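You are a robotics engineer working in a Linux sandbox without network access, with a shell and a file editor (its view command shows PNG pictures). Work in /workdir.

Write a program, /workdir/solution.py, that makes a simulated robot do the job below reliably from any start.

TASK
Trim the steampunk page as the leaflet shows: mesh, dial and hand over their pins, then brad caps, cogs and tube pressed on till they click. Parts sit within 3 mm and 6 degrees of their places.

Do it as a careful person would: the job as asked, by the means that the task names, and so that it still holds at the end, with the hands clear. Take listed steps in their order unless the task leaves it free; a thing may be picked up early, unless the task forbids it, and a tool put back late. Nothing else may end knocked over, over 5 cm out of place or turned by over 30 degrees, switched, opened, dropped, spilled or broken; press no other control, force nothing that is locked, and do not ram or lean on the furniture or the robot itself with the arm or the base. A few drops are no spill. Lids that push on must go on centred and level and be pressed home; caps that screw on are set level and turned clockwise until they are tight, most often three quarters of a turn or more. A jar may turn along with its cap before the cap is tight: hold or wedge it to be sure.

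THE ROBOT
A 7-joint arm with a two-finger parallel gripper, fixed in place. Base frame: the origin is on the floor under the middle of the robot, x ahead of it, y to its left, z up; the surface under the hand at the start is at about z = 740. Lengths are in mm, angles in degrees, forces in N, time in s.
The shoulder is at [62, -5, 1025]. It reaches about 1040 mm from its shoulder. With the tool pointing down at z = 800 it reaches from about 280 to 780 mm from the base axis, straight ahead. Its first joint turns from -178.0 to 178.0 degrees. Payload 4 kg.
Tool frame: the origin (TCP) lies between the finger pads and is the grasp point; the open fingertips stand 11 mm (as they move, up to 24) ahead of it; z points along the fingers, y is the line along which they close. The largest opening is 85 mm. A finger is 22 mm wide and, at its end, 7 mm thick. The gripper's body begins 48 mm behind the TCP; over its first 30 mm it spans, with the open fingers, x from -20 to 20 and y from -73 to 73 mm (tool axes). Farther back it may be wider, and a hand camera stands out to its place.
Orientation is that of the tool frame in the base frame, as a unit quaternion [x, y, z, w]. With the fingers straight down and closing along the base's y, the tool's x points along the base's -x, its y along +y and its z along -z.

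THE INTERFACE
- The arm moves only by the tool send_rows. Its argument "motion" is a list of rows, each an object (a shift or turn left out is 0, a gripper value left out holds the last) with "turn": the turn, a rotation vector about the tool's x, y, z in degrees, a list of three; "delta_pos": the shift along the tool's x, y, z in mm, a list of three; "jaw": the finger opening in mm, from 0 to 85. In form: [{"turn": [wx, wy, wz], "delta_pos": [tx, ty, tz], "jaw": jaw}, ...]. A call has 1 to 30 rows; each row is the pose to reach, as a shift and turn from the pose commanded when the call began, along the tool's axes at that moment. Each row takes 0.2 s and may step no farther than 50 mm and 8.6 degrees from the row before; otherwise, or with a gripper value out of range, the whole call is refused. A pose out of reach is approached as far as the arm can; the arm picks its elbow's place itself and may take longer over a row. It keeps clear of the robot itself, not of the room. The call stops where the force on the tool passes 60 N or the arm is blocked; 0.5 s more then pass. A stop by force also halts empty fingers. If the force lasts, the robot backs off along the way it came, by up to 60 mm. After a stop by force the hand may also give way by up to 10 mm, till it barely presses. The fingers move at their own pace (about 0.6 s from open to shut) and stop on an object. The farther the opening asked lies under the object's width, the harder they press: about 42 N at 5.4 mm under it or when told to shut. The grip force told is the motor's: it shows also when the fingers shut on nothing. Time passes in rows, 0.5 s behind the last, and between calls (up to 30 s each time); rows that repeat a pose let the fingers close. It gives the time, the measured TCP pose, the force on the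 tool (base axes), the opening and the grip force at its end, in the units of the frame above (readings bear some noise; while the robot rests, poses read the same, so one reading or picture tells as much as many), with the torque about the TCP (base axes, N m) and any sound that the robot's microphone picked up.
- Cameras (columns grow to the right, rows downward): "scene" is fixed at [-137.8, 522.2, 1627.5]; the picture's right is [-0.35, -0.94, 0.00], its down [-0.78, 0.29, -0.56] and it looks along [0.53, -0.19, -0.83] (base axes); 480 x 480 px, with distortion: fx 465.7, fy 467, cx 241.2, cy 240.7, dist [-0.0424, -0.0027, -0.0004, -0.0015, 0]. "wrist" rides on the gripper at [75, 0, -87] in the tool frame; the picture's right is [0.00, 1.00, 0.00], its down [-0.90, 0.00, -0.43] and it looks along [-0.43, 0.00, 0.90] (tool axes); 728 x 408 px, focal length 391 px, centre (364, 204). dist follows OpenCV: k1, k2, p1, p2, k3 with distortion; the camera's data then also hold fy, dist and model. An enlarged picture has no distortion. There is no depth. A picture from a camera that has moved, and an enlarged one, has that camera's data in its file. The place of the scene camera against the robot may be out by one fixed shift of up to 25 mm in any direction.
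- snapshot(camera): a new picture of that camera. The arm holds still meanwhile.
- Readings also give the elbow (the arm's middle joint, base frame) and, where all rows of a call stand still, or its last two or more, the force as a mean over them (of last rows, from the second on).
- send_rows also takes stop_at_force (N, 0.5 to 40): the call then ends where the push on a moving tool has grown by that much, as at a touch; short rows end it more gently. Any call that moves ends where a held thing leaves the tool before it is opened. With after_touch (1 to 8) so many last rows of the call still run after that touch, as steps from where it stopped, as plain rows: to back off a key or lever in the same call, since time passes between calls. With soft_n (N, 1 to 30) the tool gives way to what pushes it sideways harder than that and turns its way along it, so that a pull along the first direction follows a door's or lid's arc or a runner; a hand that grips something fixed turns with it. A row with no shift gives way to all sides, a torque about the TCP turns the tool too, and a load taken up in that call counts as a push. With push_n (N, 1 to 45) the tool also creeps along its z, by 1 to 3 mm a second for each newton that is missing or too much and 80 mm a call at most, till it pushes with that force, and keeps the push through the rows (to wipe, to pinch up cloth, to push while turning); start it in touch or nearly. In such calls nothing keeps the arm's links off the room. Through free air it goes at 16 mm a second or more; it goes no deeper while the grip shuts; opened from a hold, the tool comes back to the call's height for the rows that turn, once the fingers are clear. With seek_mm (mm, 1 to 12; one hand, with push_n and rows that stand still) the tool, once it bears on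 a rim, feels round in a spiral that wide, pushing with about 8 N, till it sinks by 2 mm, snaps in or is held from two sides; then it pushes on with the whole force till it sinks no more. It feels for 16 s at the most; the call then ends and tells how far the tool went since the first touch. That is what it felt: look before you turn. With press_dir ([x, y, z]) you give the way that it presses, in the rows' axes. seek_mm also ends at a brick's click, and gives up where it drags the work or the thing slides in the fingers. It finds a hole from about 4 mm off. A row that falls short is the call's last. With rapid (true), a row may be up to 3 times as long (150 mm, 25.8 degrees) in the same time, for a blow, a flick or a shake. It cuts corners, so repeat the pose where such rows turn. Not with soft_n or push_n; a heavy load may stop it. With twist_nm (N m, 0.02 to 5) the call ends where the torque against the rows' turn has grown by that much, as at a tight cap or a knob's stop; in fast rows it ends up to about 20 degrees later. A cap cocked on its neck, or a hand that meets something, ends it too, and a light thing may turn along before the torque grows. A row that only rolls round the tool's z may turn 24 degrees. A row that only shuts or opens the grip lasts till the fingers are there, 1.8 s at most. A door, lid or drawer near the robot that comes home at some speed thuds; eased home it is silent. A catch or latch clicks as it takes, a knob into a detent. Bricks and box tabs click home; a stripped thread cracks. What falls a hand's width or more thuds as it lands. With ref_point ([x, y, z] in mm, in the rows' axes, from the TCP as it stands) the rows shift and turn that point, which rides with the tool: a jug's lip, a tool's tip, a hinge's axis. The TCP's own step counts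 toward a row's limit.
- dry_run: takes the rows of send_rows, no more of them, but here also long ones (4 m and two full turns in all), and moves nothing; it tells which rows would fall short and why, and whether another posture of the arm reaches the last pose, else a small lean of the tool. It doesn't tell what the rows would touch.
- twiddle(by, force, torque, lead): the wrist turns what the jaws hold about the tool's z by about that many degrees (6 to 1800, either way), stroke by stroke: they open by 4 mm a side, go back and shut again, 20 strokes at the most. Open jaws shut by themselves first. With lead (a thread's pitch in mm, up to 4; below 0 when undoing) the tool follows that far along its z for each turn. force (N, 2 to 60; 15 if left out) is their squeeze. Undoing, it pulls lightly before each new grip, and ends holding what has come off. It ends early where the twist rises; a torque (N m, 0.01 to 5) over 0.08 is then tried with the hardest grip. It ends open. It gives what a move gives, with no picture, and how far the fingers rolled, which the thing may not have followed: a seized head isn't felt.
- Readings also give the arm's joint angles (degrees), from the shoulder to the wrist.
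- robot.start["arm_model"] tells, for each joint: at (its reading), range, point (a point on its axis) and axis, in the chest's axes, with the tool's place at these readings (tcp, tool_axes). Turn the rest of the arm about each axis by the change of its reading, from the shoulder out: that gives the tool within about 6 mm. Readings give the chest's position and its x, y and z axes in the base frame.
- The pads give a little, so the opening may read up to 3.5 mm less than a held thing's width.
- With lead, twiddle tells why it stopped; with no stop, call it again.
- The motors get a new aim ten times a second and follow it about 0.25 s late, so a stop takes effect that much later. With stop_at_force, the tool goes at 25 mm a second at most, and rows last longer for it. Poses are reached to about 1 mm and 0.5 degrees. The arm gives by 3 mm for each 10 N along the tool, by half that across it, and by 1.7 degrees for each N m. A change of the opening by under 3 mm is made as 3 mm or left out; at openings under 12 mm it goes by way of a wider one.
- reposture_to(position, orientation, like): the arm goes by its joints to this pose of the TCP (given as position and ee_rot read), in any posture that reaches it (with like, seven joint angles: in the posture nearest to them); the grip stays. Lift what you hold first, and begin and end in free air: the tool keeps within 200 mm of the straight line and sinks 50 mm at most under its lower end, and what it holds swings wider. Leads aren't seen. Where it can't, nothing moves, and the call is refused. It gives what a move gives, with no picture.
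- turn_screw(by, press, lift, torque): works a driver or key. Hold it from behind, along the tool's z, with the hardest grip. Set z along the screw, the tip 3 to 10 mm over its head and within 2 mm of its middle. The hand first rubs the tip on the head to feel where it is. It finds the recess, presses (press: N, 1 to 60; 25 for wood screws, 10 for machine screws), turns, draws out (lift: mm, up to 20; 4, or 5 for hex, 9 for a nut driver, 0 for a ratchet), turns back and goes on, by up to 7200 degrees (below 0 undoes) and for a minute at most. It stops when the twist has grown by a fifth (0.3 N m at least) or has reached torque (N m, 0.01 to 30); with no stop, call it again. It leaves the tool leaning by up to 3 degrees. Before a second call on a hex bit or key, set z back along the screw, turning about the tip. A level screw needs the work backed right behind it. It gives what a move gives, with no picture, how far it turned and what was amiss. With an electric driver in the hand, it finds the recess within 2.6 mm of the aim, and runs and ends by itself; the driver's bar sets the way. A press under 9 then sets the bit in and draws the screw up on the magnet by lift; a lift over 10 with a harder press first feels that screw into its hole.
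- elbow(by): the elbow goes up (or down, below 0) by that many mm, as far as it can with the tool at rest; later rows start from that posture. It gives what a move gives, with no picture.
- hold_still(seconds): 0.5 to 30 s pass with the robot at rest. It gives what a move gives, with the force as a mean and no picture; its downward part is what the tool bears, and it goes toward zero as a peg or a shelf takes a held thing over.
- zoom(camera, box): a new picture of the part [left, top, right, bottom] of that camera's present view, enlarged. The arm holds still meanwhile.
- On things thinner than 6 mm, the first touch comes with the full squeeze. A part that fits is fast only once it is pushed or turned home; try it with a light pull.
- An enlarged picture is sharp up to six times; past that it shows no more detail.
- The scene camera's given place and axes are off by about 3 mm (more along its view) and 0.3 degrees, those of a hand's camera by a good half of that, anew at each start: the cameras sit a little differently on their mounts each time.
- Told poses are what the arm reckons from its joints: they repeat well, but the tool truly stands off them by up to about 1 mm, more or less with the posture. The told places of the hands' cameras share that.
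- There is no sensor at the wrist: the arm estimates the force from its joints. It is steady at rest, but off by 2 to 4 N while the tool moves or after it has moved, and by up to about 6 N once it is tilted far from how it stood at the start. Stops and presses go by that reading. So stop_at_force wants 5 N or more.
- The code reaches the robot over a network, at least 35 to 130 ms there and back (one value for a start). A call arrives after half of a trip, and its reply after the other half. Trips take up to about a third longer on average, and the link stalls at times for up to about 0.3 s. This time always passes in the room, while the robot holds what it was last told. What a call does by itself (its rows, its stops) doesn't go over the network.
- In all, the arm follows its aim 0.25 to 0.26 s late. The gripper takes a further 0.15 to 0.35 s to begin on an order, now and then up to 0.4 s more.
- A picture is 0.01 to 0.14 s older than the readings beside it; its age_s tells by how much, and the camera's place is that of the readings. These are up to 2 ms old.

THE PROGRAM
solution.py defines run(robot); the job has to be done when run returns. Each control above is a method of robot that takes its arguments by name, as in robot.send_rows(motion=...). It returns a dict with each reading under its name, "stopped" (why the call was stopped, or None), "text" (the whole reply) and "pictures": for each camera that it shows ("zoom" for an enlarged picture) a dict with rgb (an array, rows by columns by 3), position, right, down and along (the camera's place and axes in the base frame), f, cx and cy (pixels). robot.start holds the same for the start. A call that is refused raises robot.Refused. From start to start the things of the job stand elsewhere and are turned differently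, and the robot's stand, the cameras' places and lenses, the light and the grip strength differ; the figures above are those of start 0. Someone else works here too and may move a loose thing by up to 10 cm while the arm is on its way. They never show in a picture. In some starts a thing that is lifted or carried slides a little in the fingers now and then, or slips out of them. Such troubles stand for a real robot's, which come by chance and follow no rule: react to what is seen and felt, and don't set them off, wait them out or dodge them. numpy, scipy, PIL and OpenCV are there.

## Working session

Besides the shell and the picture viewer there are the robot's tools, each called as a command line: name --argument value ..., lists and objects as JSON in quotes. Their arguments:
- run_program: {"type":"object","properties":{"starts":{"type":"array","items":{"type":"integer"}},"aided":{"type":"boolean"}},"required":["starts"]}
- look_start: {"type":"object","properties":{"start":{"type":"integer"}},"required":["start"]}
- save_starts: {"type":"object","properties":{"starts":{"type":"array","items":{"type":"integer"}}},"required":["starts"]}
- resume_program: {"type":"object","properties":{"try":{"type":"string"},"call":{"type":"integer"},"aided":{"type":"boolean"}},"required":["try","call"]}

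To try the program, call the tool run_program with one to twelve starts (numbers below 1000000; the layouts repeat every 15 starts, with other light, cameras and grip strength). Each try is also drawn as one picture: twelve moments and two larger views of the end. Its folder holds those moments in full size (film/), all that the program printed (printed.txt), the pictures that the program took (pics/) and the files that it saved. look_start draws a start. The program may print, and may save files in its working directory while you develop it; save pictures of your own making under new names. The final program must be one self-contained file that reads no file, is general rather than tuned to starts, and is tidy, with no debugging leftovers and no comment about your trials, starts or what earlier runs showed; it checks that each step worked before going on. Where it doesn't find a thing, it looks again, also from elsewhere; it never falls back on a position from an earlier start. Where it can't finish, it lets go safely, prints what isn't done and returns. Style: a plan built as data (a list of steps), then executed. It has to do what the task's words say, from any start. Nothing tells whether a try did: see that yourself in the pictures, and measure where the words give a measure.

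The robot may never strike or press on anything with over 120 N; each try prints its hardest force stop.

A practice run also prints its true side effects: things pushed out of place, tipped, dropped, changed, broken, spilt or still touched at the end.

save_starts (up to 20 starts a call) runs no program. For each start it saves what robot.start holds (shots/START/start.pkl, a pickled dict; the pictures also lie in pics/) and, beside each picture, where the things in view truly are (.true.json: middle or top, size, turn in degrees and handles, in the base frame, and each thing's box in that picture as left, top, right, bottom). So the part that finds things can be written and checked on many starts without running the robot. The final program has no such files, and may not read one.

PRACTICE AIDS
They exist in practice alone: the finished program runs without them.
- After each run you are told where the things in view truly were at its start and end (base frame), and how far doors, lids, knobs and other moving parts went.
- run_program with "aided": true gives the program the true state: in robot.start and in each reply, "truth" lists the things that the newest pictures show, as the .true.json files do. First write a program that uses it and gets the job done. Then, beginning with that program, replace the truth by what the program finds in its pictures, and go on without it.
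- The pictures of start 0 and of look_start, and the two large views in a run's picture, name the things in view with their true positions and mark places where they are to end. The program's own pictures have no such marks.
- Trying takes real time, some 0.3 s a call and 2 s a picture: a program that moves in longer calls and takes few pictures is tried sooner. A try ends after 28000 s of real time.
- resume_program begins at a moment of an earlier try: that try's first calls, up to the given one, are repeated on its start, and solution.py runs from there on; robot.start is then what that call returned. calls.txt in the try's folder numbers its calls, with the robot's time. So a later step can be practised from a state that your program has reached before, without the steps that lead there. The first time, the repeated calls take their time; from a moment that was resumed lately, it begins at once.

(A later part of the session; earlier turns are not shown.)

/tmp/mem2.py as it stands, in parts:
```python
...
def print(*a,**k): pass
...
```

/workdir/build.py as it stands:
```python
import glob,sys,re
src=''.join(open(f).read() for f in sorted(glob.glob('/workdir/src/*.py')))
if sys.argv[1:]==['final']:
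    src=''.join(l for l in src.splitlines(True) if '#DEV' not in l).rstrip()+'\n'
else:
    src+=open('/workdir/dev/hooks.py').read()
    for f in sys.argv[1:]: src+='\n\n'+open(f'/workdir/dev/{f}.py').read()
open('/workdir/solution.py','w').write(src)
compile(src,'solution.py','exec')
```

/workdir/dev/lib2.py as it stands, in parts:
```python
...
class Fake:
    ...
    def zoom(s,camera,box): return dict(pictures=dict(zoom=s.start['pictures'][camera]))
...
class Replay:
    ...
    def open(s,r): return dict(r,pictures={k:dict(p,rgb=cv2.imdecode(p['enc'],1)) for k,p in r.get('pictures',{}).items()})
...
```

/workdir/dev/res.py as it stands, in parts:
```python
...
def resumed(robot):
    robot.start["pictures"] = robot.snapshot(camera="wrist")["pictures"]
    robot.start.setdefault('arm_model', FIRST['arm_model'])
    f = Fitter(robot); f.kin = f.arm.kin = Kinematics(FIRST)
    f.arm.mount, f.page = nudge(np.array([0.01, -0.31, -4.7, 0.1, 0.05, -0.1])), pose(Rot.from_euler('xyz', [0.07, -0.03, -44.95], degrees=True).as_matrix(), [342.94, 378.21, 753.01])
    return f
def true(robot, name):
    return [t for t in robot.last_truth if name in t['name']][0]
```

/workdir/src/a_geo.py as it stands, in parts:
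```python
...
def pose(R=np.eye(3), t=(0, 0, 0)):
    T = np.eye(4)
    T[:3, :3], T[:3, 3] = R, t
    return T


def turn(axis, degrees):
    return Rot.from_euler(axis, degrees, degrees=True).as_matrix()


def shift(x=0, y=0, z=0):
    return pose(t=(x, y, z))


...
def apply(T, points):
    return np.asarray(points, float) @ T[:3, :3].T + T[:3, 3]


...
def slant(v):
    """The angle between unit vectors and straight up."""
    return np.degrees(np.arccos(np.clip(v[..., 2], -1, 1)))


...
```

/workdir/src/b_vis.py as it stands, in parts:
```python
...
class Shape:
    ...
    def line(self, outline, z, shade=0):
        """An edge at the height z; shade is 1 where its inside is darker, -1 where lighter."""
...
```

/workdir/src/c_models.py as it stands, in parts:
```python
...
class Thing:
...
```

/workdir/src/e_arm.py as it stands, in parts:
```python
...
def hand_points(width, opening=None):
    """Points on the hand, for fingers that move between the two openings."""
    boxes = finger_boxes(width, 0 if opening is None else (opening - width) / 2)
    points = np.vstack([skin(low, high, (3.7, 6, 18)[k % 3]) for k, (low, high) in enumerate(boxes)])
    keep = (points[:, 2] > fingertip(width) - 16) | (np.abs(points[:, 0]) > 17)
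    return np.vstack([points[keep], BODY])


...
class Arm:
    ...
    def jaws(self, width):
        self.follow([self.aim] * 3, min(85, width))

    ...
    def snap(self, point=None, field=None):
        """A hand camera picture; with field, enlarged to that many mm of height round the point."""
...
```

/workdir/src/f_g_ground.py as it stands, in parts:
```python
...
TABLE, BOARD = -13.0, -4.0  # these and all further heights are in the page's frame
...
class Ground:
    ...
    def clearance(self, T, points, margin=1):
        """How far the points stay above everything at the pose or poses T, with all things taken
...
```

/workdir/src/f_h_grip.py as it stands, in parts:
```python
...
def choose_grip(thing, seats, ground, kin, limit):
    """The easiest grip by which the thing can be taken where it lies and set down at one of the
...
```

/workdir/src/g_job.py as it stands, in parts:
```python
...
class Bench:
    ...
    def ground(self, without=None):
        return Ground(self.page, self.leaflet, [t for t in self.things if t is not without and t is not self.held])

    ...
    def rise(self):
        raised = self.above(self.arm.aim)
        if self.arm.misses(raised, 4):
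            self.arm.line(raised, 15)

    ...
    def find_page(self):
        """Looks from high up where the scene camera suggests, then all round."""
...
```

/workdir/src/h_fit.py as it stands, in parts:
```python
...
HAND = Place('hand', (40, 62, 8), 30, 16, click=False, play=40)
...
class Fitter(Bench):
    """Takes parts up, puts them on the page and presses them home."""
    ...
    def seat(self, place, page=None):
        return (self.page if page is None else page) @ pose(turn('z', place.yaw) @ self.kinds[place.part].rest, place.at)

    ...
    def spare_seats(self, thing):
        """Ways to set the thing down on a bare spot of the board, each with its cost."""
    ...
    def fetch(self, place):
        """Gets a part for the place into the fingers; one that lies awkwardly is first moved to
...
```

run_program --starts '[120,125,129,130,131,132,133,134,136,137,138,139]'

```text
start 120: the program ran to its end; ended at 785 s after 436 calls; force stops 0; side effects: none; picture: runs/049_start120/film.png
truly, at the start (base frame, mm): stiffened mesh patch middle [308.0, 576.0, 758.0], turned -45.0 degrees; pocket watch dial middle [688.0, 269.0, 750.0], turned -66.0 degrees; red watch hand middle [594.0, 278.0, 753.0], turned 61.0 degrees; silver brad cap middle [289.0, 280.0, 746.0], turned -18.0 degrees; silver brad cap middle [377.0, 234.0, 755.0], turned -11.0 degrees; silver brad cap middle [544.0, 173.0, 755.0], turned -108.0 degrees; large page cog middle [237.0, 491.0, 756.0], turned 62.0 degrees; middle page cog middle [182.0, 639.0, 756.0], turned 32.0 degrees; small page cog middle [153.0, 475.0, 756.0], turned 42.0 degrees; teal glitter tube middle [269.0, 714.0, 756.0], turned 140.0 degrees
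truly, at the end (base frame, mm): stiffened mesh patch middle [368.0, 474.0, 754.0], turned -45.0 degrees; pocket watch dial middle [456.0, 435.0, 757.0], turned -45.0 degrees; red watch hand middle [459.0, 427.0, 765.0], turned -18.0 degrees; silver brad cap middle [342.0, 449.0, 761.0], turned -84.0 degrees; silver brad cap middle [451.0, 430.0, 775.0], turned -14.0 degrees; silver brad cap middle [393.0, 500.0, 761.0], turned -120.0 degrees; large page cog middle [364.0, 329.0, 762.0], turned 15.0 degrees; middle page cog middle [364.0, 377.0, 762.0], turned -45.0 degrees; small page cog middle [398.0, 371.0, 762.0], turned -85.0 degrees; teal glitter tube middle [284.0, 384.0, 764.0], turned -45.0 degrees; mesh-printed board page middle [378.0, 414.0, 763.0], turned -45.0 degrees; page project board middle [378.0, 414.0, 748.0], turned -45.0 degrees; page leaflet middle [621.0, 597.0, 873.0], turned -53.0 degrees
The page is trimmed.

start 125: the program ran to its end; ended at 1224 s after 613 calls; force stops 0; side effects: none; picture: runs/049_start125/film.png
truly, at the start (base frame, mm): stiffened mesh patch middle [308.0, 647.0, 758.0], turned -45.0 degrees; pocket watch dial middle [607.0, 392.0, 753.0], turned 102.0 degrees; red watch hand middle [612.0, 468.0, 745.0], turned -40.0 degrees; silver brad cap middle [530.0, 210.0, 755.0], turned 95.0 degrees; silver brad cap middle [491.0, 195.0, 755.0], turned 126.0 degrees; silver brad cap middle [433.0, 311.0, 755.0], turned -141.0 degrees; large page cog middle [176.0, 665.0, 756.0], turned -110.0 degrees; middle page cog middle [133.0, 510.0, 753.0], turned 15.0 degrees; small page cog middle [57.0, 613.0, 752.0], turned -172.0 degrees; teal glitter tube middle [282.0, 812.0, 747.0], turned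 148.0 degrees; mesh-printed board page middle [378.0, 484.0, 763.0], turned -45.0 degrees; page project board middle [378.0, 484.0, 748.0], turned -45.0 degrees
truly, at the end (base frame, mm): stiffened mesh patch middle [368.0, 545.0, 754.0], turned -45.0 degrees; pocket watch dial middle [456.0, 505.0, 757.0], turned -45.0 degrees; red watch hand middle [485.0, 305.0, 753.0], turned 59.0 degrees; silver brad cap middle [530.0, 210.0, 755.0], turned 95.0 degrees; silver brad cap middle [491.0, 195.0, 755.0], turned 126.0 degrees; silver brad cap middle [433.0, 311.0, 755.0], turned -141.0 degrees; large page cog middle [176.0, 665.0, 756.0], turned -110.0 degrees; middle page cog middle [133.0, 510.0, 753.0], turned 16.0 degrees; small page cog middle [57.0, 613.0, 752.0], turned -172.0 degrees; mesh-printed board page middle [378.0, 484.0, 763.0], turned -45.0 degrees; page project board middle [378.0, 484.0, 748.0], turned -45.0 degrees; page leaflet middle [639.0, 683.0, 873.0], turned -28.0 degrees
Stopped: hand: there is no way to take it
Not done: hand, cap, cap, cap, large cog, middle cog, small cog, tube

start 129: the program ran to its end; ended at 896 s after 504 calls; force stops 0; side effects: none; picture: runs/049_start129/film.png
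truly, at the start (base frame, mm): stiffened mesh patch middle [237.0, 647.0, 758.0], turned -45.0 degrees; pocket watch dial middle [526.0, 441.0, 753.0], turned 152.0 degrees; red watch hand middle [489.0, 376.0, 753.0], turned -43.0 degrees; silver brad cap middle [187.0, 373.0, 746.0], turned 23.0 degrees; silver brad cap middle [480.0, 299.0, 755.0], turned 127.0 degrees; silver brad cap middle [433.0, 319.0, 755.0], turned 180.0 degrees; large page cog middle [37.0, 576.0, 756.0], turned -136.0 degrees; middle page cog middle [11.0, 653.0, 747.0], turned 143.0 degrees; small page cog middle [114.0, 465.0, 754.0], turned 72.0 degrees; teal glitter tube middle [235.0, 829.0, 747.0], turned 177.0 degrees; mesh-printed board page middle [308.0, 484.0, 763.0], turned -45.0 degrees; page project board middle [308.0, 484.0, 748.0], turned -45.0 degrees
truly, at the end (base frame, mm): stiffened mesh patch middle [297.0, 545.0, 754.0], turned -45.0 degrees; pocket watch dial middle [385.0, 505.0, 757.0], turned -46.0 degrees; red watch hand middle [388.0, 497.0, 765.0], turned -17.0 degrees; silver brad cap middle [323.0, 570.0, 761.0], turned 19.0 degrees; silver brad cap middle [272.0, 519.0, 761.0], turned 158.0 degrees; silver brad cap middle [380.0, 500.0, 775.0], turned -121.0 degrees; large page cog middle [294.0, 399.0, 762.0], turned -165.0 degrees; middle page cog middle [294.0, 447.0, 762.0], turned -45.0 degrees; small page cog middle [328.0, 441.0, 762.0], turned -5.0 degrees; teal glitter tube middle [213.0, 455.0, 764.0], turned 135.0 degrees; mesh-printed board page middle [308.0, 484.0, 763.0], turned -45.0 degrees; page project board middle [308.0, 484.0, 748.0], turned -45.0 degrees; page leaflet middle [433.0, 798.0, 873.0], turned -46.0 degrees
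The page is trimmed.

start 130: the program ran to its end; ended at 722 s after 416 calls; force stops 0; side effects: none; picture: runs/049_start130/film.png
truly, at the start (base frame, mm): stiffened mesh patch middle [525.0, 340.0, 758.0], turned -90.0 degrees; pocket watch dial middle [609.0, -12.0, 752.0], turned -14.0 degrees; red watch hand middle [575.0, -110.0, 753.0], turned -114.0 degrees; silver brad cap middle [334.0, -57.0, 755.0], turned -107.0 degrees; silver brad cap middle [435.0, 30.0, 755.0], turned -115.0 degrees; silver brad cap middle [395.0, 29.0, 755.0], turned -4.0 degrees; large page cog middle [431.0, 460.0, 756.0], turned 2.0 degrees; middle page cog middle [359.0, 477.0, 756.0], turned -54.0 degrees; small page cog middle [362.0, 389.0, 756.0], turned -179.0 degrees; teal glitter tube middle [561.0, 462.0, 756.0], turned -19.0 degrees; mesh-printed board page middle [460.0, 175.0, 763.0], turned -90.0 degrees; page project board middle [460.0, 175.0, 748.0], turned -90.0 degrees; page leaflet middle [804.0, 188.0, 873.0], turned -84.0 degrees
truly, at the end (base frame, mm): stiffened mesh patch middle [495.0, 225.0, 754.0], turned -90.0 degrees; pocket watch dial middle [529.0, 135.0, 757.0], turned -90.0 degrees; red watch hand middle [528.0, 128.0, 765.0], turned -57.0 degrees; silver brad cap middle [459.0, 225.0, 761.0], turned 156.0 degrees; silver brad cap middle [531.0, 225.0, 761.0], turned -47.0 degrees; silver brad cap middle [522.0, 135.0, 775.0], turned -23.0 degrees; large page cog middle [390.0, 125.0, 762.0], turned -30.0 degrees; middle page cog middle [424.0, 159.0, 762.0], turned -90.0 degrees; small page cog middle [444.0, 130.0, 762.0], turned -11.0 degrees; teal glitter tube middle [372.0, 221.0, 764.0], turned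 90.0 degrees; mesh-printed board page middle [460.0, 175.0, 763.0], turned -90.0 degrees; page project board middle [460.0, 175.0, 748.0], turned -90.0 degrees; page leaflet middle [804.0, 188.0, 873.0], turned -84.0 degrees
The page is trimmed.

start 131: the program ran to its end; ended at 846 s after 471 calls; force stops 0; side effects: none; picture: runs/049_start131/film.png
truly, at the start (base frame, mm): stiffened mesh patch middle [525.0, 240.0, 758.0], turned -90.0 degrees; pocket watch dial middle [573.0, -217.0, 753.0], turned 157.0 degrees; red watch hand middle [619.0, 90.0, 745.0], turned -67.0 degrees; silver brad cap middle [477.0, -41.0, 755.0], turned 100.0 degrees; silver brad cap middle [284.0, -50.0, 747.0], turned 75.0 degrees; silver brad cap middle [300.0, 32.0, 746.0], turned 57.0 degrees; large page cog middle [434.0, 398.0, 753.0], turned -9.0 degrees; middle page cog middle [368.0, 357.0, 756.0], turned 87.0 degrees; small page cog middle [303.0, 343.0, 752.0], turned 104.0 degrees; teal glitter tube middle [603.0, 359.0, 756.0], turned 53.0 degrees
truly, at the end (base frame, mm): stiffened mesh patch middle [495.0, 125.0, 754.0], turned -90.0 degrees; pocket watch dial middle [529.0, 35.0, 757.0], turned -90.0 degrees; red watch hand middle [527.0, 28.0, 765.0], turned -61.0 degrees; silver brad cap middle [522.0, 35.0, 775.0], turned 155.0 degrees; silver brad cap middle [459.0, 125.0, 761.0], turned -176.0 degrees; silver brad cap middle [531.0, 125.0, 761.0], turned 58.0 degrees; large page cog middle [390.0, 25.0, 762.0], turned -150.0 degrees; middle page cog middle [424.0, 59.0, 762.0], turned -90.0 degrees; small page cog middle [444.0, 30.0, 762.0], turned -50.0 degrees; teal glitter tube middle [372.0, 121.0, 764.0],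 turned -90.0 degrees; mesh-printed board page middle [460.0, 75.0, 763.0], turned -90.0 degrees; page project board middle [460.0, 75.0, 748.0], turned -90.0 degrees; page leaflet middle [787.0, 75.0, 873.0], turned -80.0 degrees
The page is trimmed.

start 132: the program ran to its end; ended at 741 s after 426 calls; force stops 0; side effects: none; picture: runs/049_start132/film.png
truly, at the start (base frame, mm): stiffened mesh patch middle [272.0, 541.0, 758.0], turned -45.0 degrees; pocket watch dial middle [644.0, 283.0, 753.0], turned 113.0 degrees; red watch hand middle [435.0, 508.0, 749.0], turned 24.0 degrees; silver brad cap middle [384.0, 237.0, 755.0], turned -25.0 degrees; silver brad cap middle [344.0, 201.0, 755.0], turned 133.0 degrees; silver brad cap middle [446.0, 100.0, 755.0], turned -31.0 degrees; large page cog middle [111.0, 378.0, 752.0], turned -46.0 degrees; middle page cog middle [146.0, 563.0, 756.0], turned 122.0 degrees; small page cog middle [91.0, 459.0, 756.0], turned 34.0 degrees; teal glitter tube middle [179.0, 676.0, 752.0], turned -27.0 degrees; mesh-printed board page middle [343.0, 378.0, 763.0], turned -45.0 degrees; page project board middle [343.0, 378.0, 748.0], turned -45.0 degrees; page leaflet middle [641.0, 545.0, 873.0], turned -44.0 degrees
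truly, at the end (base frame, mm): stiffened mesh patch middle [333.0, 439.0, 754.0], turned -45.0 degrees; pocket watch dial middle [420.0, 400.0, 757.0], turned -44.0 degrees; red watch hand middle [424.0, 392.0, 765.0], turned -12.0 degrees; silver brad cap middle [415.0, 394.0, 775.0], turned -46.0 degrees; silver brad cap middle [358.0, 464.0, 761.0], turned 92.0 degrees; silver brad cap middle [307.0, 413.0, 761.0], turned -140.0 degrees; large page cog middle [329.0, 294.0, 762.0], turned -105.0 degrees; middle page cog middle [329.0, 341.0, 762.0], turned -45.0 degrees; small page cog middle [363.0, 335.0, 762.0], turned -86.0 degrees; teal glitter tube middle [248.0, 349.0, 764.0], turned 135.0 degrees; mesh-printed board page middle [343.0, 379.0, 763.0], turned -45.0 degrees; page project board middle [343.0, 378.0, 748.0], turned -45.0 degrees; page leaflet middle [641.0, 545.0, 873.0], turned -44.0 degrees
The page is trimmed.

start 133: the program ran to its end; ended at 778 s after 451 calls; force stops 0; side effects: none; picture: runs/049_start133/film.png
truly, at the start (base frame, mm): stiffened mesh patch middle [237.0, 718.0, 758.0], turned -45.0 degrees; pocket watch dial middle [509.0, 454.0, 753.0], turned 36.0 degrees; red watch hand middle [604.0, 473.0, 744.0], turned -57.0 degrees; silver brad cap middle [402.0, 296.0, 755.0], turned -166.0 degrees; silver brad cap middle [407.0, 465.0, 755.0], turned -155.0 degrees; silver brad cap middle [192.0, 438.0, 746.0], turned 146.0 degrees; large page cog middle [90.0, 557.0, 754.0], turned 62.0 degrees; middle page cog middle [134.0, 663.0, 756.0], turned 81.0 degrees; small page cog middle [149.0, 598.0, 756.0], turned -67.0 degrees; teal glitter tube middle [107.0, 824.0, 747.0], turned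 62.0 degrees; mesh-printed board page middle [308.0, 555.0, 763.0], turned -45.0 degrees; page project board middle [308.0, 555.0, 748.0], turned -45.0 degrees
truly, at the end (base frame, mm): stiffened mesh patch middle [297.0, 616.0, 754.0], turned -45.0 degrees; pocket watch dial middle [385.0, 577.0, 757.0], turned -45.0 degrees; red watch hand middle [388.0, 569.0, 765.0], turned -15.0 degrees; silver brad cap middle [322.0, 641.0, 761.0], turned 142.0 degrees; silver brad cap middle [380.0, 571.0, 775.0], turned -87.0 degrees; silver brad cap middle [272.0, 590.0, 761.0], turned 42.0 degrees; large page cog middle [293.0, 471.0, 762.0], turned 15.0 degrees; middle page cog middle [293.0, 518.0, 762.0], turned -45.0 degrees; small page cog middle [327.0, 512.0, 762.0], turned -165.0 degrees; teal glitter tube middle [213.0, 526.0, 764.0], turned -45.0 degrees; mesh-printed board page middle [308.0, 556.0, 763.0], turned -45.0 degrees; page project board middle [308.0, 555.0, 748.0], turned -45.0 degrees; page leaflet middle [592.0, 733.0, 873.0], turned -38.0 degrees
The page is trimmed.

start 134: the program ran to its end; ended at 736 s after 418 calls; force stops 0; side effects: none; picture: runs/049_start134/film.png
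truly, at the start (base frame, mm): stiffened mesh patch middle [272.0, 612.0, 758.0], turned -45.0 degrees; pocket watch dial middle [551.0, 396.0, 753.0], turned -50.0 degrees; red watch hand middle [521.0, 454.0, 753.0], turned -36.0 degrees; silver brad cap middle [376.0, 221.0, 755.0], turned 126.0 degrees; silver brad cap middle [354.0, 250.0, 755.0], turned 58.0 degrees; silver brad cap middle [284.0, 279.0, 746.0], turned 98.0 degrees; large page cog middle [168.0, 462.0, 756.0], turned 40.0 degrees; middle page cog middle [18.0, 544.0, 752.0], turned -131.0 degrees; small page cog middle [83.0, 654.0, 747.0], turned 41.0 degrees; teal glitter tube middle [184.0, 759.0, 752.0], turned 160.0 degrees; mesh-printed board page middle [343.0, 449.0, 763.0], turned -45.0 degrees; page project board middle [343.0, 449.0, 748.0], turned -45.0 degrees
truly, at the end (base frame, mm): stiffened mesh patch middle [332.0, 510.0, 754.0], turned -45.0 degrees; pocket watch dial middle [420.0, 470.0, 757.0], turned -45.0 degrees; red watch hand middle [424.0, 463.0, 765.0], turned -14.0 degrees; silver brad cap middle [358.0, 535.0, 761.0], turned 60.0 degrees; silver brad cap middle [415.0, 465.0, 775.0], turned -49.0 degrees; silver brad cap middle [307.0, 484.0, 761.0], turned 110.0 degrees; large page cog middle [329.0, 365.0, 762.0], turned 15.0 degrees; middle page cog middle [329.0, 412.0, 762.0], turned -45.0 degrees; small page cog middle [363.0, 406.0, 762.0], turned -85.0 degrees; teal glitter tube middle [248.0, 420.0, 764.0], turned 135.0 degrees; mesh-printed board page middle [343.0, 449.0, 763.0], turned -45.0 degrees; page project board middle [343.0, 449.0, 748.0], turned -45.0 degrees; page leaflet middle [499.0, 752.0, 873.0], turned -62.0 degrees
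The page is trimmed.

start 136: the program ran to its end; ended at 758 s after 475 calls; force stops 0; side effects: none; picture: runs/049_start136/film.png
truly, at the start (base frame, mm): stiffened mesh patch middle [272.0, 682.0, 758.0], turned -45.0 degrees; pocket watch dial middle [548.0, 509.0, 753.0], turned 146.0 degrees; red watch hand middle [598.0, 428.0, 753.0], turned 91.0 degrees; silver brad cap middle [168.0, 516.0, 755.0], turned 55.0 degrees; silver brad cap middle [447.0, 287.0, 755.0], turned -113.0 degrees; silver brad cap middle [482.0, 225.0, 755.0], turned -132.0 degrees; large page cog middle [377.0, 320.0, 756.0], turned -92.0 degrees; middle page cog middle [132.0, 581.0, 756.0], turned 102.0 degrees; small page cog middle [251.0, 393.0, 752.0], turned -142.0 degrees; teal glitter tube middle [209.0, 741.0, 756.0], turned -137.0 degrees
truly, at the end (base frame, mm): stiffened mesh patch middle [332.0, 580.0, 754.0], turned -45.0 degrees; pocket watch dial middle [420.0, 540.0, 757.0], turned -45.0 degrees; red watch hand middle [424.0, 534.0, 765.0], turned -12.0 degrees; silver brad cap middle [415.0, 536.0, 775.0], turned -12.0 degrees; silver brad cap middle [358.0, 606.0, 761.0], turned -162.0 degrees; silver brad cap middle [307.0, 555.0, 761.0], turned 173.0 degrees; large page cog middle [329.0, 435.0, 762.0], turned -105.0 degrees; middle page cog middle [329.0, 483.0, 762.0], turned -46.0 degrees; small page cog middle [363.0, 477.0, 762.0], turned -166.0 degrees; teal glitter tube middle [249.0, 490.0, 764.0], turned 135.0 degrees; mesh-printed board page middle [343.0, 520.0, 763.0], turned -45.0 degrees; page project board middle [343.0, 520.0, 748.0], turned -45.0 degrees; page leaflet middle [547.0, 795.0, 873.0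], turned -46.0 degrees
The page is trimmed.

start 137: the program ran to its end; ended at 680 s after 414 calls; force stops 0; side effects: none; picture: runs/049_start137/film.png
truly, at the start (base frame, mm): stiffened mesh patch middle [272.0, 612.0, 758.0], turned -45.0 degrees; pocket watch dial middle [551.0, 367.0, 753.0], turned 84.0 degrees; red watch hand middle [638.0, 353.0, 753.0], turned 33.0 degrees; silver brad cap middle [288.0, 271.0, 746.0], turned 141.0 degrees; silver brad cap middle [371.0, 297.0, 755.0], turned -173.0 degrees; silver brad cap middle [338.0, 253.0, 755.0], turned 146.0 degrees; large page cog middle [117.0, 526.0, 756.0], turned 95.0 degrees; middle page cog middle [27.0, 591.0, 752.0], turned -79.0 degrees; small page cog middle [212.0, 628.0, 756.0], turned 121.0 degrees; teal glitter tube middle [169.0, 801.0, 747.0], turned -143.0 degrees; mesh-printed board page middle [343.0, 449.0, 763.0], turned -45.0 degrees; page project board middle [343.0, 449.0, 748.0], turned -45.0 degrees
truly, at the end (base frame, mm): stiffened mesh patch middle [333.0, 510.0, 754.0], turned -45.0 degrees; pocket watch dial middle [421.0, 471.0, 757.0], turned -45.0 degrees; red watch hand middle [424.0, 463.0, 765.0], turned -12.0 degrees; silver brad cap middle [307.0, 484.0, 761.0], turned 131.0 degrees; silver brad cap middle [415.0, 465.0, 775.0], turned -164.0 degrees; silver brad cap middle [358.0, 535.0, 761.0], turned 106.0 degrees; large page cog middle [329.0, 365.0, 762.0], turned 75.0 degrees; middle page cog middle [329.0, 412.0, 762.0], turned -45.0 degrees; small page cog middle [363.0, 406.0, 762.0], turned -5.0 degrees; teal glitter tube middle [248.0, 420.0, 764.0], turned -45.0 degrees; mesh-printed board page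 middle [343.0, 450.0, 763.0], turned -45.0 degrees; page project board middle [343.0, 449.0, 748.0], turned -45.0 degrees; page leaflet middle [569.0, 700.0, 873.0], turned -62.0 degrees
The page is trimmed.

start 138: the program ran to its end; ended at 766 s after 431 calls; force stops 0; side effects: none; picture: runs/049_start138/film.png
truly, at the start (base frame, mm): stiffened mesh patch middle [308.0, 576.0, 758.0], turned -45.0 degrees; pocket watch dial middle [605.0, 403.0, 751.0], turned 47.0 degrees; red watch hand middle [572.0, 297.0, 753.0], turned 21.0 degrees; silver brad cap middle [460.0, 197.0, 755.0], turned -73.0 degrees; silver brad cap middle [409.0, 247.0, 755.0], turned 106.0 degrees; silver brad cap middle [423.0, 185.0, 755.0], turned 57.0 degrees; large page cog middle [244.0, 517.0, 756.0], turned -35.0 degrees; middle page cog middle [130.0, 468.0, 756.0], turned -135.0 degrees; small page cog middle [84.0, 569.0, 753.0], turned -5.0 degrees; teal glitter tube middle [306.0, 731.0, 751.0], turned -126.0 degrees; mesh-printed board page middle [378.0, 414.0, 763.0], turned -45.0 degrees; page project board middle [378.0, 414.0, 748.0], turned -45.0 degrees
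truly, at the end (base frame, mm): stiffened mesh patch middle [368.0, 474.0, 754.0], turned -45.0 degrees; pocket watch dial middle [456.0, 434.0, 757.0], turned -44.0 degrees; red watch hand middle [459.0, 427.0, 765.0], turned -17.0 degrees; silver brad cap middle [343.0, 448.0, 761.0], turned -2.0 degrees; silver brad cap middle [451.0, 429.0, 775.0], turned 63.0 degrees; silver brad cap middle [393.0, 499.0, 761.0], turned -31.0 degrees; large page cog middle [364.0, 329.0, 762.0], turned -105.0 degrees; middle page cog middle [364.0, 376.0, 762.0], turned -45.0 degrees; small page cog middle [398.0, 370.0, 762.0], turned -165.0 degrees; teal glitter tube middle [284.0, 384.0, 764.0], turned 135.0 degrees; mesh-printed board page middle [379.0, 413.0, 763.0], turned -45.0 degrees; page project board middle [378.0, 414.0, 748.0], turned -45.0 degrees; page leaflet middle [605.0, 636.0, 873.0], turned -49.0 degrees
The page is trimmed.

start 139: the program ran to its end; ended at 712 s after 412 calls; force stops 0; side effects: none; picture: runs/049_start139/film.png
truly, at the start (base frame, mm): stiffened mesh patch middle [525.0, 190.0, 758.0], turned -90.0 degrees; pocket watch dial middle [606.0, -275.0, 753.0], turned 153.0 degrees; red watch hand middle [558.0, -199.0, 753.0], turned -14.0 degrees; silver brad cap middle [296.0, 71.0, 746.0], turned -36.0 degrees; silver brad cap middle [302.0, 12.0, 746.0], turned 114.0 degrees; silver brad cap middle [347.0, -282.0, 755.0], turned 88.0 degrees; large page cog middle [413.0, -131.0, 756.0], turned 22.0 degrees; middle page cog middle [494.0, 332.0, 756.0], turned 161.0 degrees; small page cog middle [296.0, 153.0, 747.0], turned -10.0 degrees; teal glitter tube middle [567.0, 266.0, 756.0], turned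 -38.0 degrees; mesh-printed board page middle [460.0, 25.0, 763.0], turned -90.0 degrees; page project board middle [460.0, 25.0, 748.0], turned -90.0 degrees; page leaflet middle [793.0, -51.0, 873.0], turned -82.0 degrees
truly, at the end (base frame, mm): stiffened mesh patch middle [495.0, 75.0, 754.0], turned -90.0 degrees; pocket watch dial middle [530.0, -15.0, 757.0], turned -90.0 degrees; red watch hand middle [527.0, -22.0, 765.0], turned -59.0 degrees; silver brad cap middle [522.0, -15.0, 775.0], turned 107.0 degrees; silver brad cap middle [459.0, 75.0, 761.0], turned -73.0 degrees; silver brad cap middle [531.0, 75.0, 761.0], turned 79.0 degrees; large page cog middle [390.0, -25.0, 762.0], turned -90.0 degrees; middle page cog middle [424.0, 9.0, 762.0], turned -90.0 degrees; small page cog middle [444.0, -19.0, 762.0], turned -50.0 degrees; teal glitter tube middle [372.0, 71.0, 764.0], turned 90.0 degrees; mesh-printed board page middle [460.0, 25.0, 763.0], turned -90.0 degrees; page project board middle [460.0, 25.0, 748.0], turned -90.0 degrees; page leaflet middle [793.0, -51.0, 873.0], turned -82.0 degrees
The page is trimmed.
```

```bash
cd /workdir && python - <<'E'
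import glob,json,cv2,numpy as np
d='runs/049_start125/'
fs=sorted(glob.glob(d+'pics/*zoom.png'))
print(len(fs))
ims=[]
for f in fs[22:22+60]:
    im=cv2.imread(f); h,w=im.shape[:2]; im=cv2.resize(im[:,(w-h)//2:(w+h)//2],(150,150),interpolation=cv2.INTER_AREA)
    cv2.putText(im,f.split('/')[-1][:3],(2,12),0,.45,(0,0,0),1); ims.append(im)
cv2.imwrite('/tmp/m.png',np.vstack([np.hstack(ims[k:k+10]) for k in range(0,60,10)]))
E
```

```text
151
```

View /tmp/m.png

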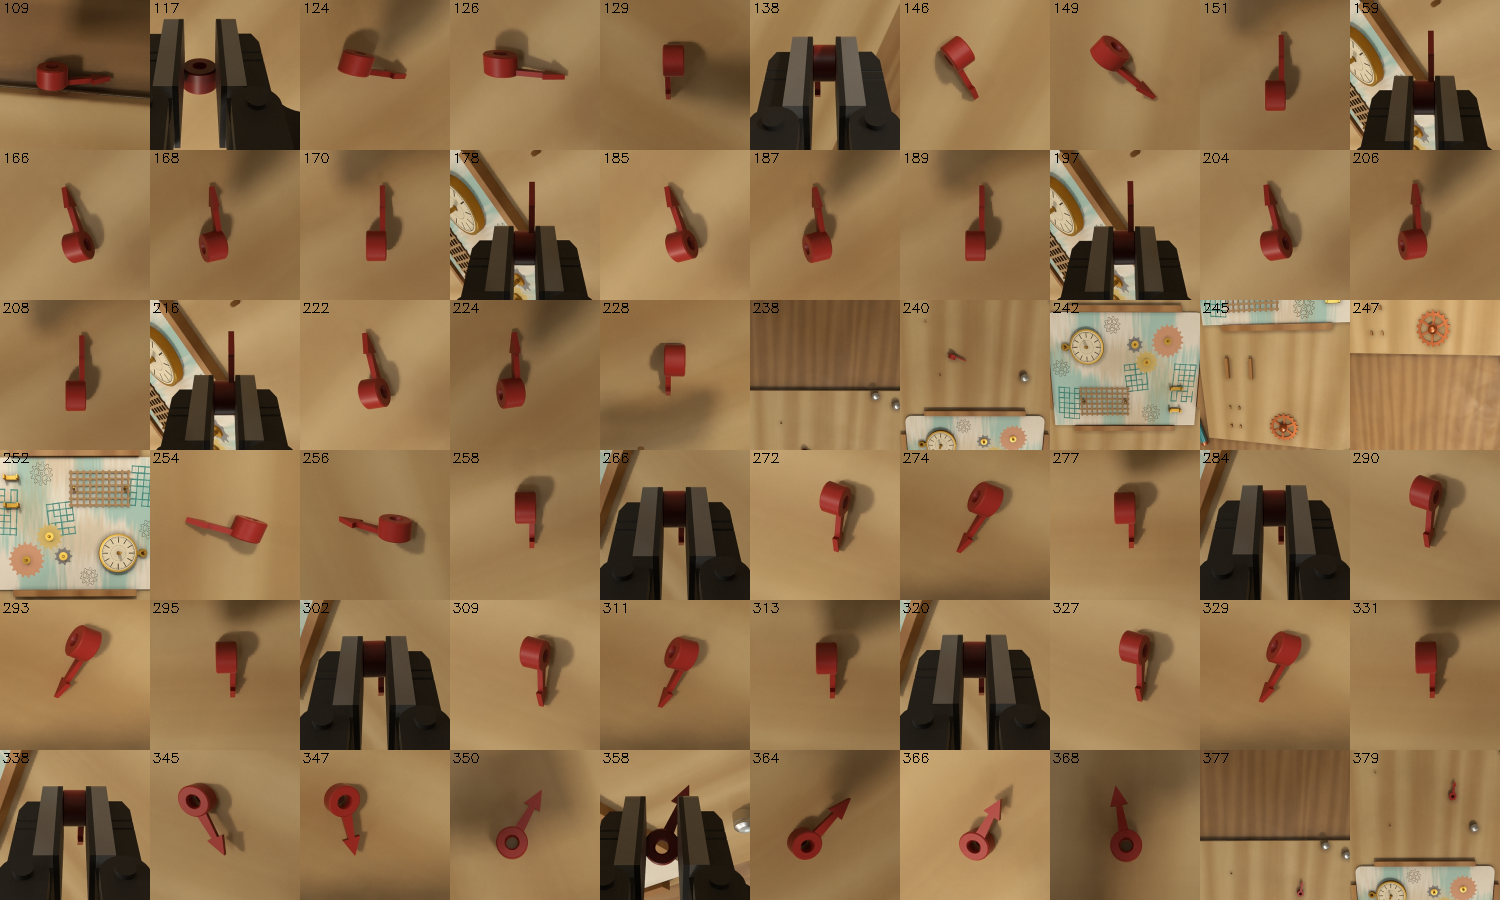

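```bash
cd /workdir && python - <<'E'
import glob,json,cv2,numpy as np
d='runs/049_start125/'
fs=sorted(glob.glob(d+'pics/*zoom.png'))
ims=[]
for f in fs[19:24]+fs[86:141]:
    im=cv2.imread(f); h,w=im.shape[:2]; im=cv2.resize(im[:,(w-h)//2:(w+h)//2],(130,130),interpolation=cv2.INTER_AREA)
    cv2.putText(im,f.split('/')[-1][:3],(2,12),0,.45,(0,0,0),1); ims.append(im)
cv2.imwrite('/tmp/m.png',np.vstack([np.hstack(ims[k:k+10]) for k in range(0,60,10)]))
E
sed -n 84,112p runs/049_start125/calls.txt | tr '\n' ';'; ls runs/049_start125/pics | sed -n 1,4p; cat runs/049_start125/pics/124_zoom.json; grep -n "#DEV" src/h_fit.py | cut -c1-170
```

```text
84 166.3 s send_rows;85 166.4 s zoom;86 171.2 s send_rows;87 171.3 s zoom;88 173.3 s send_rows;89 177.5 s send_rows;90 179.3 s send_rows;91 180.7 s send_rows;92 182.3 s send_rows;93 185.1 s send_rows;94 185.2 s zoom;95 189.3 s send_rows;96 190.9 s send_rows;97 192.3 s send_rows;98 193.6 s send_rows;99 195.1 s send_rows;100 195.1 s zoom;101 196.9 s send_rows;102 197.0 s zoom;103 204.4 s send_rows;104 204.5 s zoom;105 206.8 s send_rows;106 210.6 s send_rows;107 212.2 s send_rows;108 213.6 s send_rows;109 215.0 s send_rows;110 221.6 s send_rows;111 225.2 s send_rows;112 225.3 s zoom;000_scene.json
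000_scene.png
000_wrist.json
000_wrist.png
{"position": [588.8, 437.1, 915.0], "right": [0.0558, -0.9984, 0.0035], "down": [-0.901, -0.0488, 0.431], "along": [-0.4302, -0.0271, -0.9023], "f": 1117.7, "cx": -121.2, "cy": 428.0, "age_s": 0.04}48:        print('   pre %.2f' % agreement(kind.shape, [view], T), offset(thing.T, T).round(1))  #DEV
59:        print('   gripped', offset(at, arm.T).round(1), arm.width, arm.reply['grasp_force'], arm.reply['contact_force'])  #DEV
79:        print('   gauge %.2f' % score, ((inv(arm.T) @ T)[:3, 3] - self.inside[:3, 3]).round(1), offset(before, T)[3:].round(1))  #DEV
118:            print('   down', (arm.T[:3, 3] - home[:3, 3]).round(1), arm.reply['contact_force'])  #DEV
197:                    print('   shove', round(_, 2), jaw, slant(-start[:3, 2]).round(), apply(inv(self.page), [apply(T, (0, 0, 24)) for T in (start, end)]).round(1).tol
203:                    print('   shoved', offset(end, arm.T).round(1), arm.reply['contact_force'])  #DEV
244:        print('   touch', (arm.T[:3, 3] - at[:3, 3]).round(1), arm.reply['contact_force'])  #DEV
251:            print('   push', force, (apply(arm.T, tip) - touched).round(1), arm.reply['contact_force'])  #DEV
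253:        print('   eased', (apply(arm.T, tip) - touched).round(1), arm.reply['contact_force'])  #DEV
275:            print('   check %.2f' % score, off.round(1), turned.round(1), offset(self.page, page)[:3].round(1), np.round(sorted(merit(kind.shape, views, thing.T @ S) 
322:            print('   pointing', lead, offset(at, arm.T).round(1), arm.reply['contact_force'])  #DEV
325:                print('   shut', arm.width, arm.reply['grasp_force'], offset(at, arm.T).round(1), arm.reply['contact_force'])  #DEV
338:                print('TROUBLE', trouble)  #DEV
361:            print('==', action, place.part, fitter.arm.reply['t'], round(time.process_time()))  #DEV
365:    print('== final', fitter.arm.reply['t'], round(time.process_time()))  #DEV
```

View /tmp/m.png

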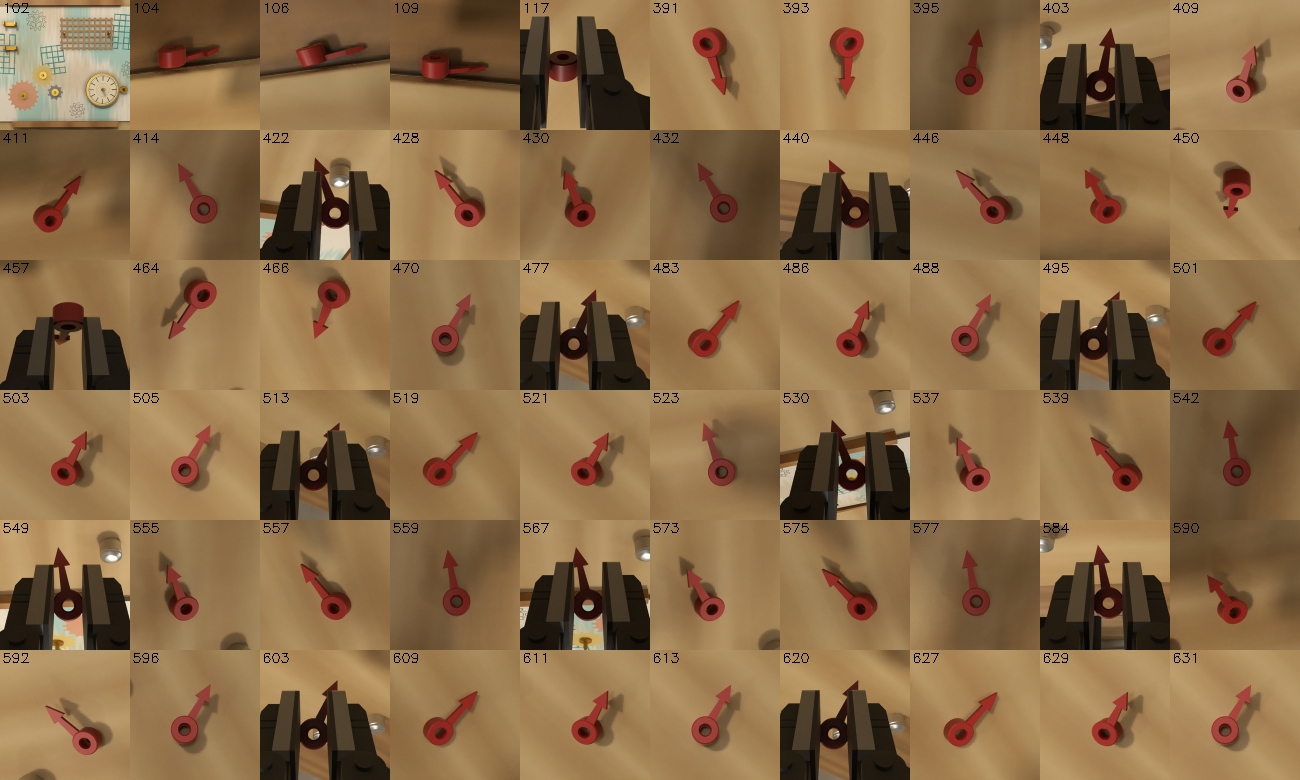

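```bash
cd /workdir && kill $(cat /tmp/mon.pid); cat > dev/x7.py <<'E'
def run(robot):
    f = resumed(robot); arm = f.arm; f.find_page()
    def tr():
        t = true(robot, 'watch hand'); return np.round(t['centre'], 1), t.get('yaw'), t.get('tilt')
    take, aside, let_go = f.take, f.put_aside, f.let_go
    def take2(thing, grip):
        S = grip.seat
        print('TAKE', tr(), 'slant %.0f' % slant(thing.T[:3, 2]), 'width', grip.width, 'hold', grip.hold[:3, 3].round(1), grip.hold[:3, 2].round(2), grip.hold[:3, 1].round(2),
              'lean %.0f -> %.0f' % (slant(-(thing.T @ grip.hold)[:3, 2]), slant(-(S @ grip.hold)[:3, 2])), 'up in part', S[2, :3].round(2))
        take(thing, grip)
    def let_go2():
        arm.snap(); print('  before', tr(), arm.reply['contact_force'], 'tool', arm.T[:3, 3].round(1))
        arm.jaws(arm.width + 7); arm.snap(); print('  opened', tr())
        f.held.T = arm.T @ f.inside
        f.held, f.load = None, np.zeros((0, 3))
        for k in range(3):
            arm.line(arm.aim @ shift(z=-4), 5); arm.snap(); print('  back', tr())
        f.rise()
    f.take, f.let_go = take2, let_go2
    try: f.fetch(HAND)
    except Trouble as e: print(e)
E
python build.py res x7 main
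```

```text
(no output)
```

resume_program --try "049_start125" --call 82 --aided true

```text
start 125: the program ran to its end; ended at 317 s after 79 calls; force stops 0; side effects: none; picture: runs/050_start125/film.png
truly, at the start (base frame, mm): stiffened mesh patch middle [308.0, 647.0, 758.0], turned -45.0 degrees; pocket watch dial middle [607.0, 392.0, 753.0], turned 102.0 degrees; red watch hand middle [612.0, 468.0, 745.0], turned -40.0 degrees; silver brad cap middle [530.0, 210.0, 755.0], turned 95.0 degrees; silver brad cap middle [491.0, 195.0, 755.0], turned 126.0 degrees; silver brad cap middle [433.0, 311.0, 755.0], turned -141.0 degrees; large page cog middle [176.0, 665.0, 756.0], turned -110.0 degrees; middle page cog middle [133.0, 510.0, 753.0], turned 15.0 degrees; small page cog middle [57.0, 613.0, 752.0], turned -172.0 degrees; teal glitter tube middle [282.0, 812.0, 747.0], turned 148.0 degrees; mesh-printed board page middle [378.0, 484.0, 763.0], turned -45.0 degrees; page project board middle [378.0, 484.0, 748.0], turned -45.0 degrees
truly, at the end (base frame, mm): stiffened mesh patch middle [368.0, 545.0, 754.0], turned -45.0 degrees; pocket watch dial middle [456.0, 505.0, 757.0], turned -45.0 degrees; red watch hand middle [520.0, 363.0, 753.0], turned 18.0 degrees; silver brad cap middle [530.0, 210.0, 755.0], turned 95.0 degrees; silver brad cap middle [491.0, 195.0, 755.0], turned 126.0 degrees; silver brad cap middle [433.0, 311.0, 755.0], turned -141.0 degrees; large page cog middle [176.0, 665.0, 756.0], turned -110.0 degrees; middle page cog middle [133.0, 510.0, 753.0], turned 15.0 degrees; small page cog middle [57.0, 613.0, 752.0], turned -172.0 degrees; mesh-printed board page middle [378.0, 484.0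, 763.0], turned -45.0 degrees; page project board middle [378.0, 484.0, 748.0], turned -45.0 degrees; page leaflet middle [639.0, 683.0, 873.0], turned -28.0 degrees
```

```bash
cd /workdir && grep "TAKE\|before\|opened\|back\|grip cost\|gauge\|way\|Error\|line" $(ls -d runs/* | tail -1)/log.txt | cut -c1-220
```

```text
 grip cost 5.00 None
 grip cost 5.74 ((8.0), (8.0), (23.4), ([ 0.5, 2.9, 15.9]), (1.5), (1.3))
TAKE (([612., 468., 745.]), -40.0, 90) slant 92 width 12.4 hold [ -3.6 -20.5 11.7] [0.17 0.97 0.17] [ 0.98 -0.17 0. ] lean 8 -> 8 up in part [-0.18 -0.98 -0.03]
 gauge 0.77 [-2.5 -0. 3.7] [ 3.5 -0.9 -7. ]
 before (([555., 364., 757.]), -6.0, 90) [0.9, -0.2, 3.1] tool [547. 372.1 779.5]
 opened (([555., 365., 754.]), -6.0, 90)
 back (([555., 365., 754.]), -6.0, 90)
 back (([555., 365., 754.]), -6.0, 90)
 back (([555., 365., 754.]), -6.0, 90)
 grip cost 5.00 None
 grip cost 4.02 ((12.0), (47.0), (19), ([0.3, 0.8, 4. ]), (1.9), (2.5))
TAKE (([555., 365., 754.]), -6.0, 90) slant 88 width 8 hold [ -8. -21.9 4. ] [0.34 0.94 0. ] [ 0. 0. -1.] lean 12 -> 47 up in part [-0.46 -0.55 0.69]
```

```bash
cd /workdir && tail -8 runs/050_start125/log.txt | cut -c1-200; sed -n '/def spare_seats/,/def make_safe/p' src/h_fit.py | head -5; for d in runs/0*_start{5,20,35,50}; do [ -f $d/log.txt ] && echo $d && grep -A400 "== attach hand" $d/log.txt | sed '/== point/q' | grep "grip cost\|TROUBLE\|DROP" | grep -v None | cut -c1-110 | head -8; done 2>/dev/null
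```

```text
 close hand 0.72 [208.6 40.5 0.3] tilt 88
 grip cost 5.00 None
 grip cost 4.02 ((12.0), (47.0), (19), ([0.3, 0.8, 4. ]), (1.9), (2.5))
TAKE (([555., 365., 754.]), -6.0, 90) slant 88 width 8 hold [ -8. -21.9 4. ] [0.34 0.94 0. ] [ 0. 0. -1.] lean 12 -> 47 up in part [-0.46 -0.55 0.69]
 pre 0.87 [-0.1 -0.1 0.5 -0. 0.1 -0.1]
 gripped [ 0.2 -0.4 -0.2 0.1 -0.1 -0.1] 8.0 36.0 [0.0, 0.0, 0.4]
 ! stopped in row 4: the held thing left the tool; the commande [0.9, -1.5, 0.9]
it slipped out of the fingers
    def spare_seats(self, thing):
        """Ways to set the thing down on a bare spot of the board, each with its cost."""
        kind, ground = thing.kind, self.ground(thing)
        disc = np.vstack([at_height(circle(r), 0) for r in np.arange(2, kind.shape.radius + 28, 4)])
        spots = [self.page @ shift(x, y, BOARD) for x in range(-280, 281, 10) for y in range(-110, 111, 10) if abs(x) > 130]
runs/014_start5
runs/015_start5
runs/021_start50
 grip cost 4.79 ((2.0), (45.0), (23.4), ([-10. , 0. , -3.6]), (2.3), (2.2))
 grip cost 0.79 ((0.0), (0.0), (23.4), ([ 0. , 0. , -2.9]), (1.0), (1.1))
runs/048_start50
 grip cost 5.70 ((6.0), (6.0), (23.4), ([ 0.4, 2.2, 15.8]), (1.4), (1.9))
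 grip cost 3.71 ((15.0), (45.0), (19), ([1.1, 1.9, 4. ]), (1.2), (2.9))
 grip cost 4.05 ((11.0), (44.0), (19), ([0.5, 1.4, 4. ]), (1.7), (0.1))
 grip cost 3.97 ((11.0), (47.0), (19), ([-2.8, 2.6, 4. ]), (1.7), (2.9))
 grip cost 3.97 ((11.0), (47.0), (19), ([-2.8, 2.6, 4. ]), (1.3), (2.9))
TROUBLE there is no way to take it
 grip cost 3.97 ((11.0), (47.0), (19), ([-2.8, 2.6, 4. ]), (1.5), (2.9))
 grip cost 3.97 ((11.0), (47.0), (19), ([-2.8, 2.6, 4. ]), (1.4), (2.9))
```

```bash
cd /workdir && cat > dev/top_t.py <<'E'
exec(open('/workdir/dev/lib2.py').read())
import builtins
def print(*a,**k): pass
f=Fitter(Fake(50)); f.page=pose(turn('z',-45),(378,484,753)); f.leaflet=[(-330,240),(330,240)]
k=f.kinds['hand']
if 'barrel' in sys.argv: k.pinches=k.pinches[:1]
for name,R in zip(('side+','side-','over'),k.tumbled):
  for yaw in range(0,360,60):
    Rw=turn('z',yaw)@R; T=pose(Rw,apply(f.page,(200,30,BOARD))-np.r_[0,0,(k.points@Rw[2]).min()])
    t=Thing(k,T); f.things=[t]; g=f.ground(t); t0=time.time()
    d=choose_grip(t,[(f.seat(HAND)@S,0,3.5) for S in k.same],g,f.kin,9)
    s=choose_grip(t,f.spare_seats(t),g,f.kin,9)
    def tell(s):
        if not s: return None
        p=[p for p in k.pinches if p.width==s.width][0]
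        c=min((norm(F@p.holds-s.hold,axis=(1,2)).min(),p.costs[norm(F@p.holds-s.hold,axis=(1,2)).argmin()]) for F in p.frames)[1]
        return 'w %.0f open %.0f holdcost %.1f lean %.0f->%.0f tilt %.0f up %s close %s room %.1f %.1f'%(s.width,s.opening,c,slant(-(T@s.hold)[:3,2]),slant(-(s.seat@s.hold)[:3,2]),slant(s.seat[:3,2]),s.seat[2,:3].round(1),s.hold[:3,1].round(1),g.clearance(T@s.hold,hand_points(s.width,s.opening)),g.clearance(s.seat@s.hold,hand_points(s.width,s.width+6)))
    builtins.print(name,yaw,'direct',tell(d),'| spare',tell(s),'%.1fs'%(time.time()-t0))
E
OMP_NUM_THREADS=1 python dev/top_t.py barrel
```

```text
Traceback (most recent call last):
  File "/workdir/dev/top_t.py", line 4, in <module>
    f=Fitter(Fake(50)); f.page=pose(turn('z',-45),(378,484,753)); f.leaflet=[(-330,240),(330,240)]
             ~~~~^^^^
  File "<string>", line 17, in __init__
FileNotFoundError: [Errno 2] No such file or directory: '/workdir/shots/50/start.pkl'
```

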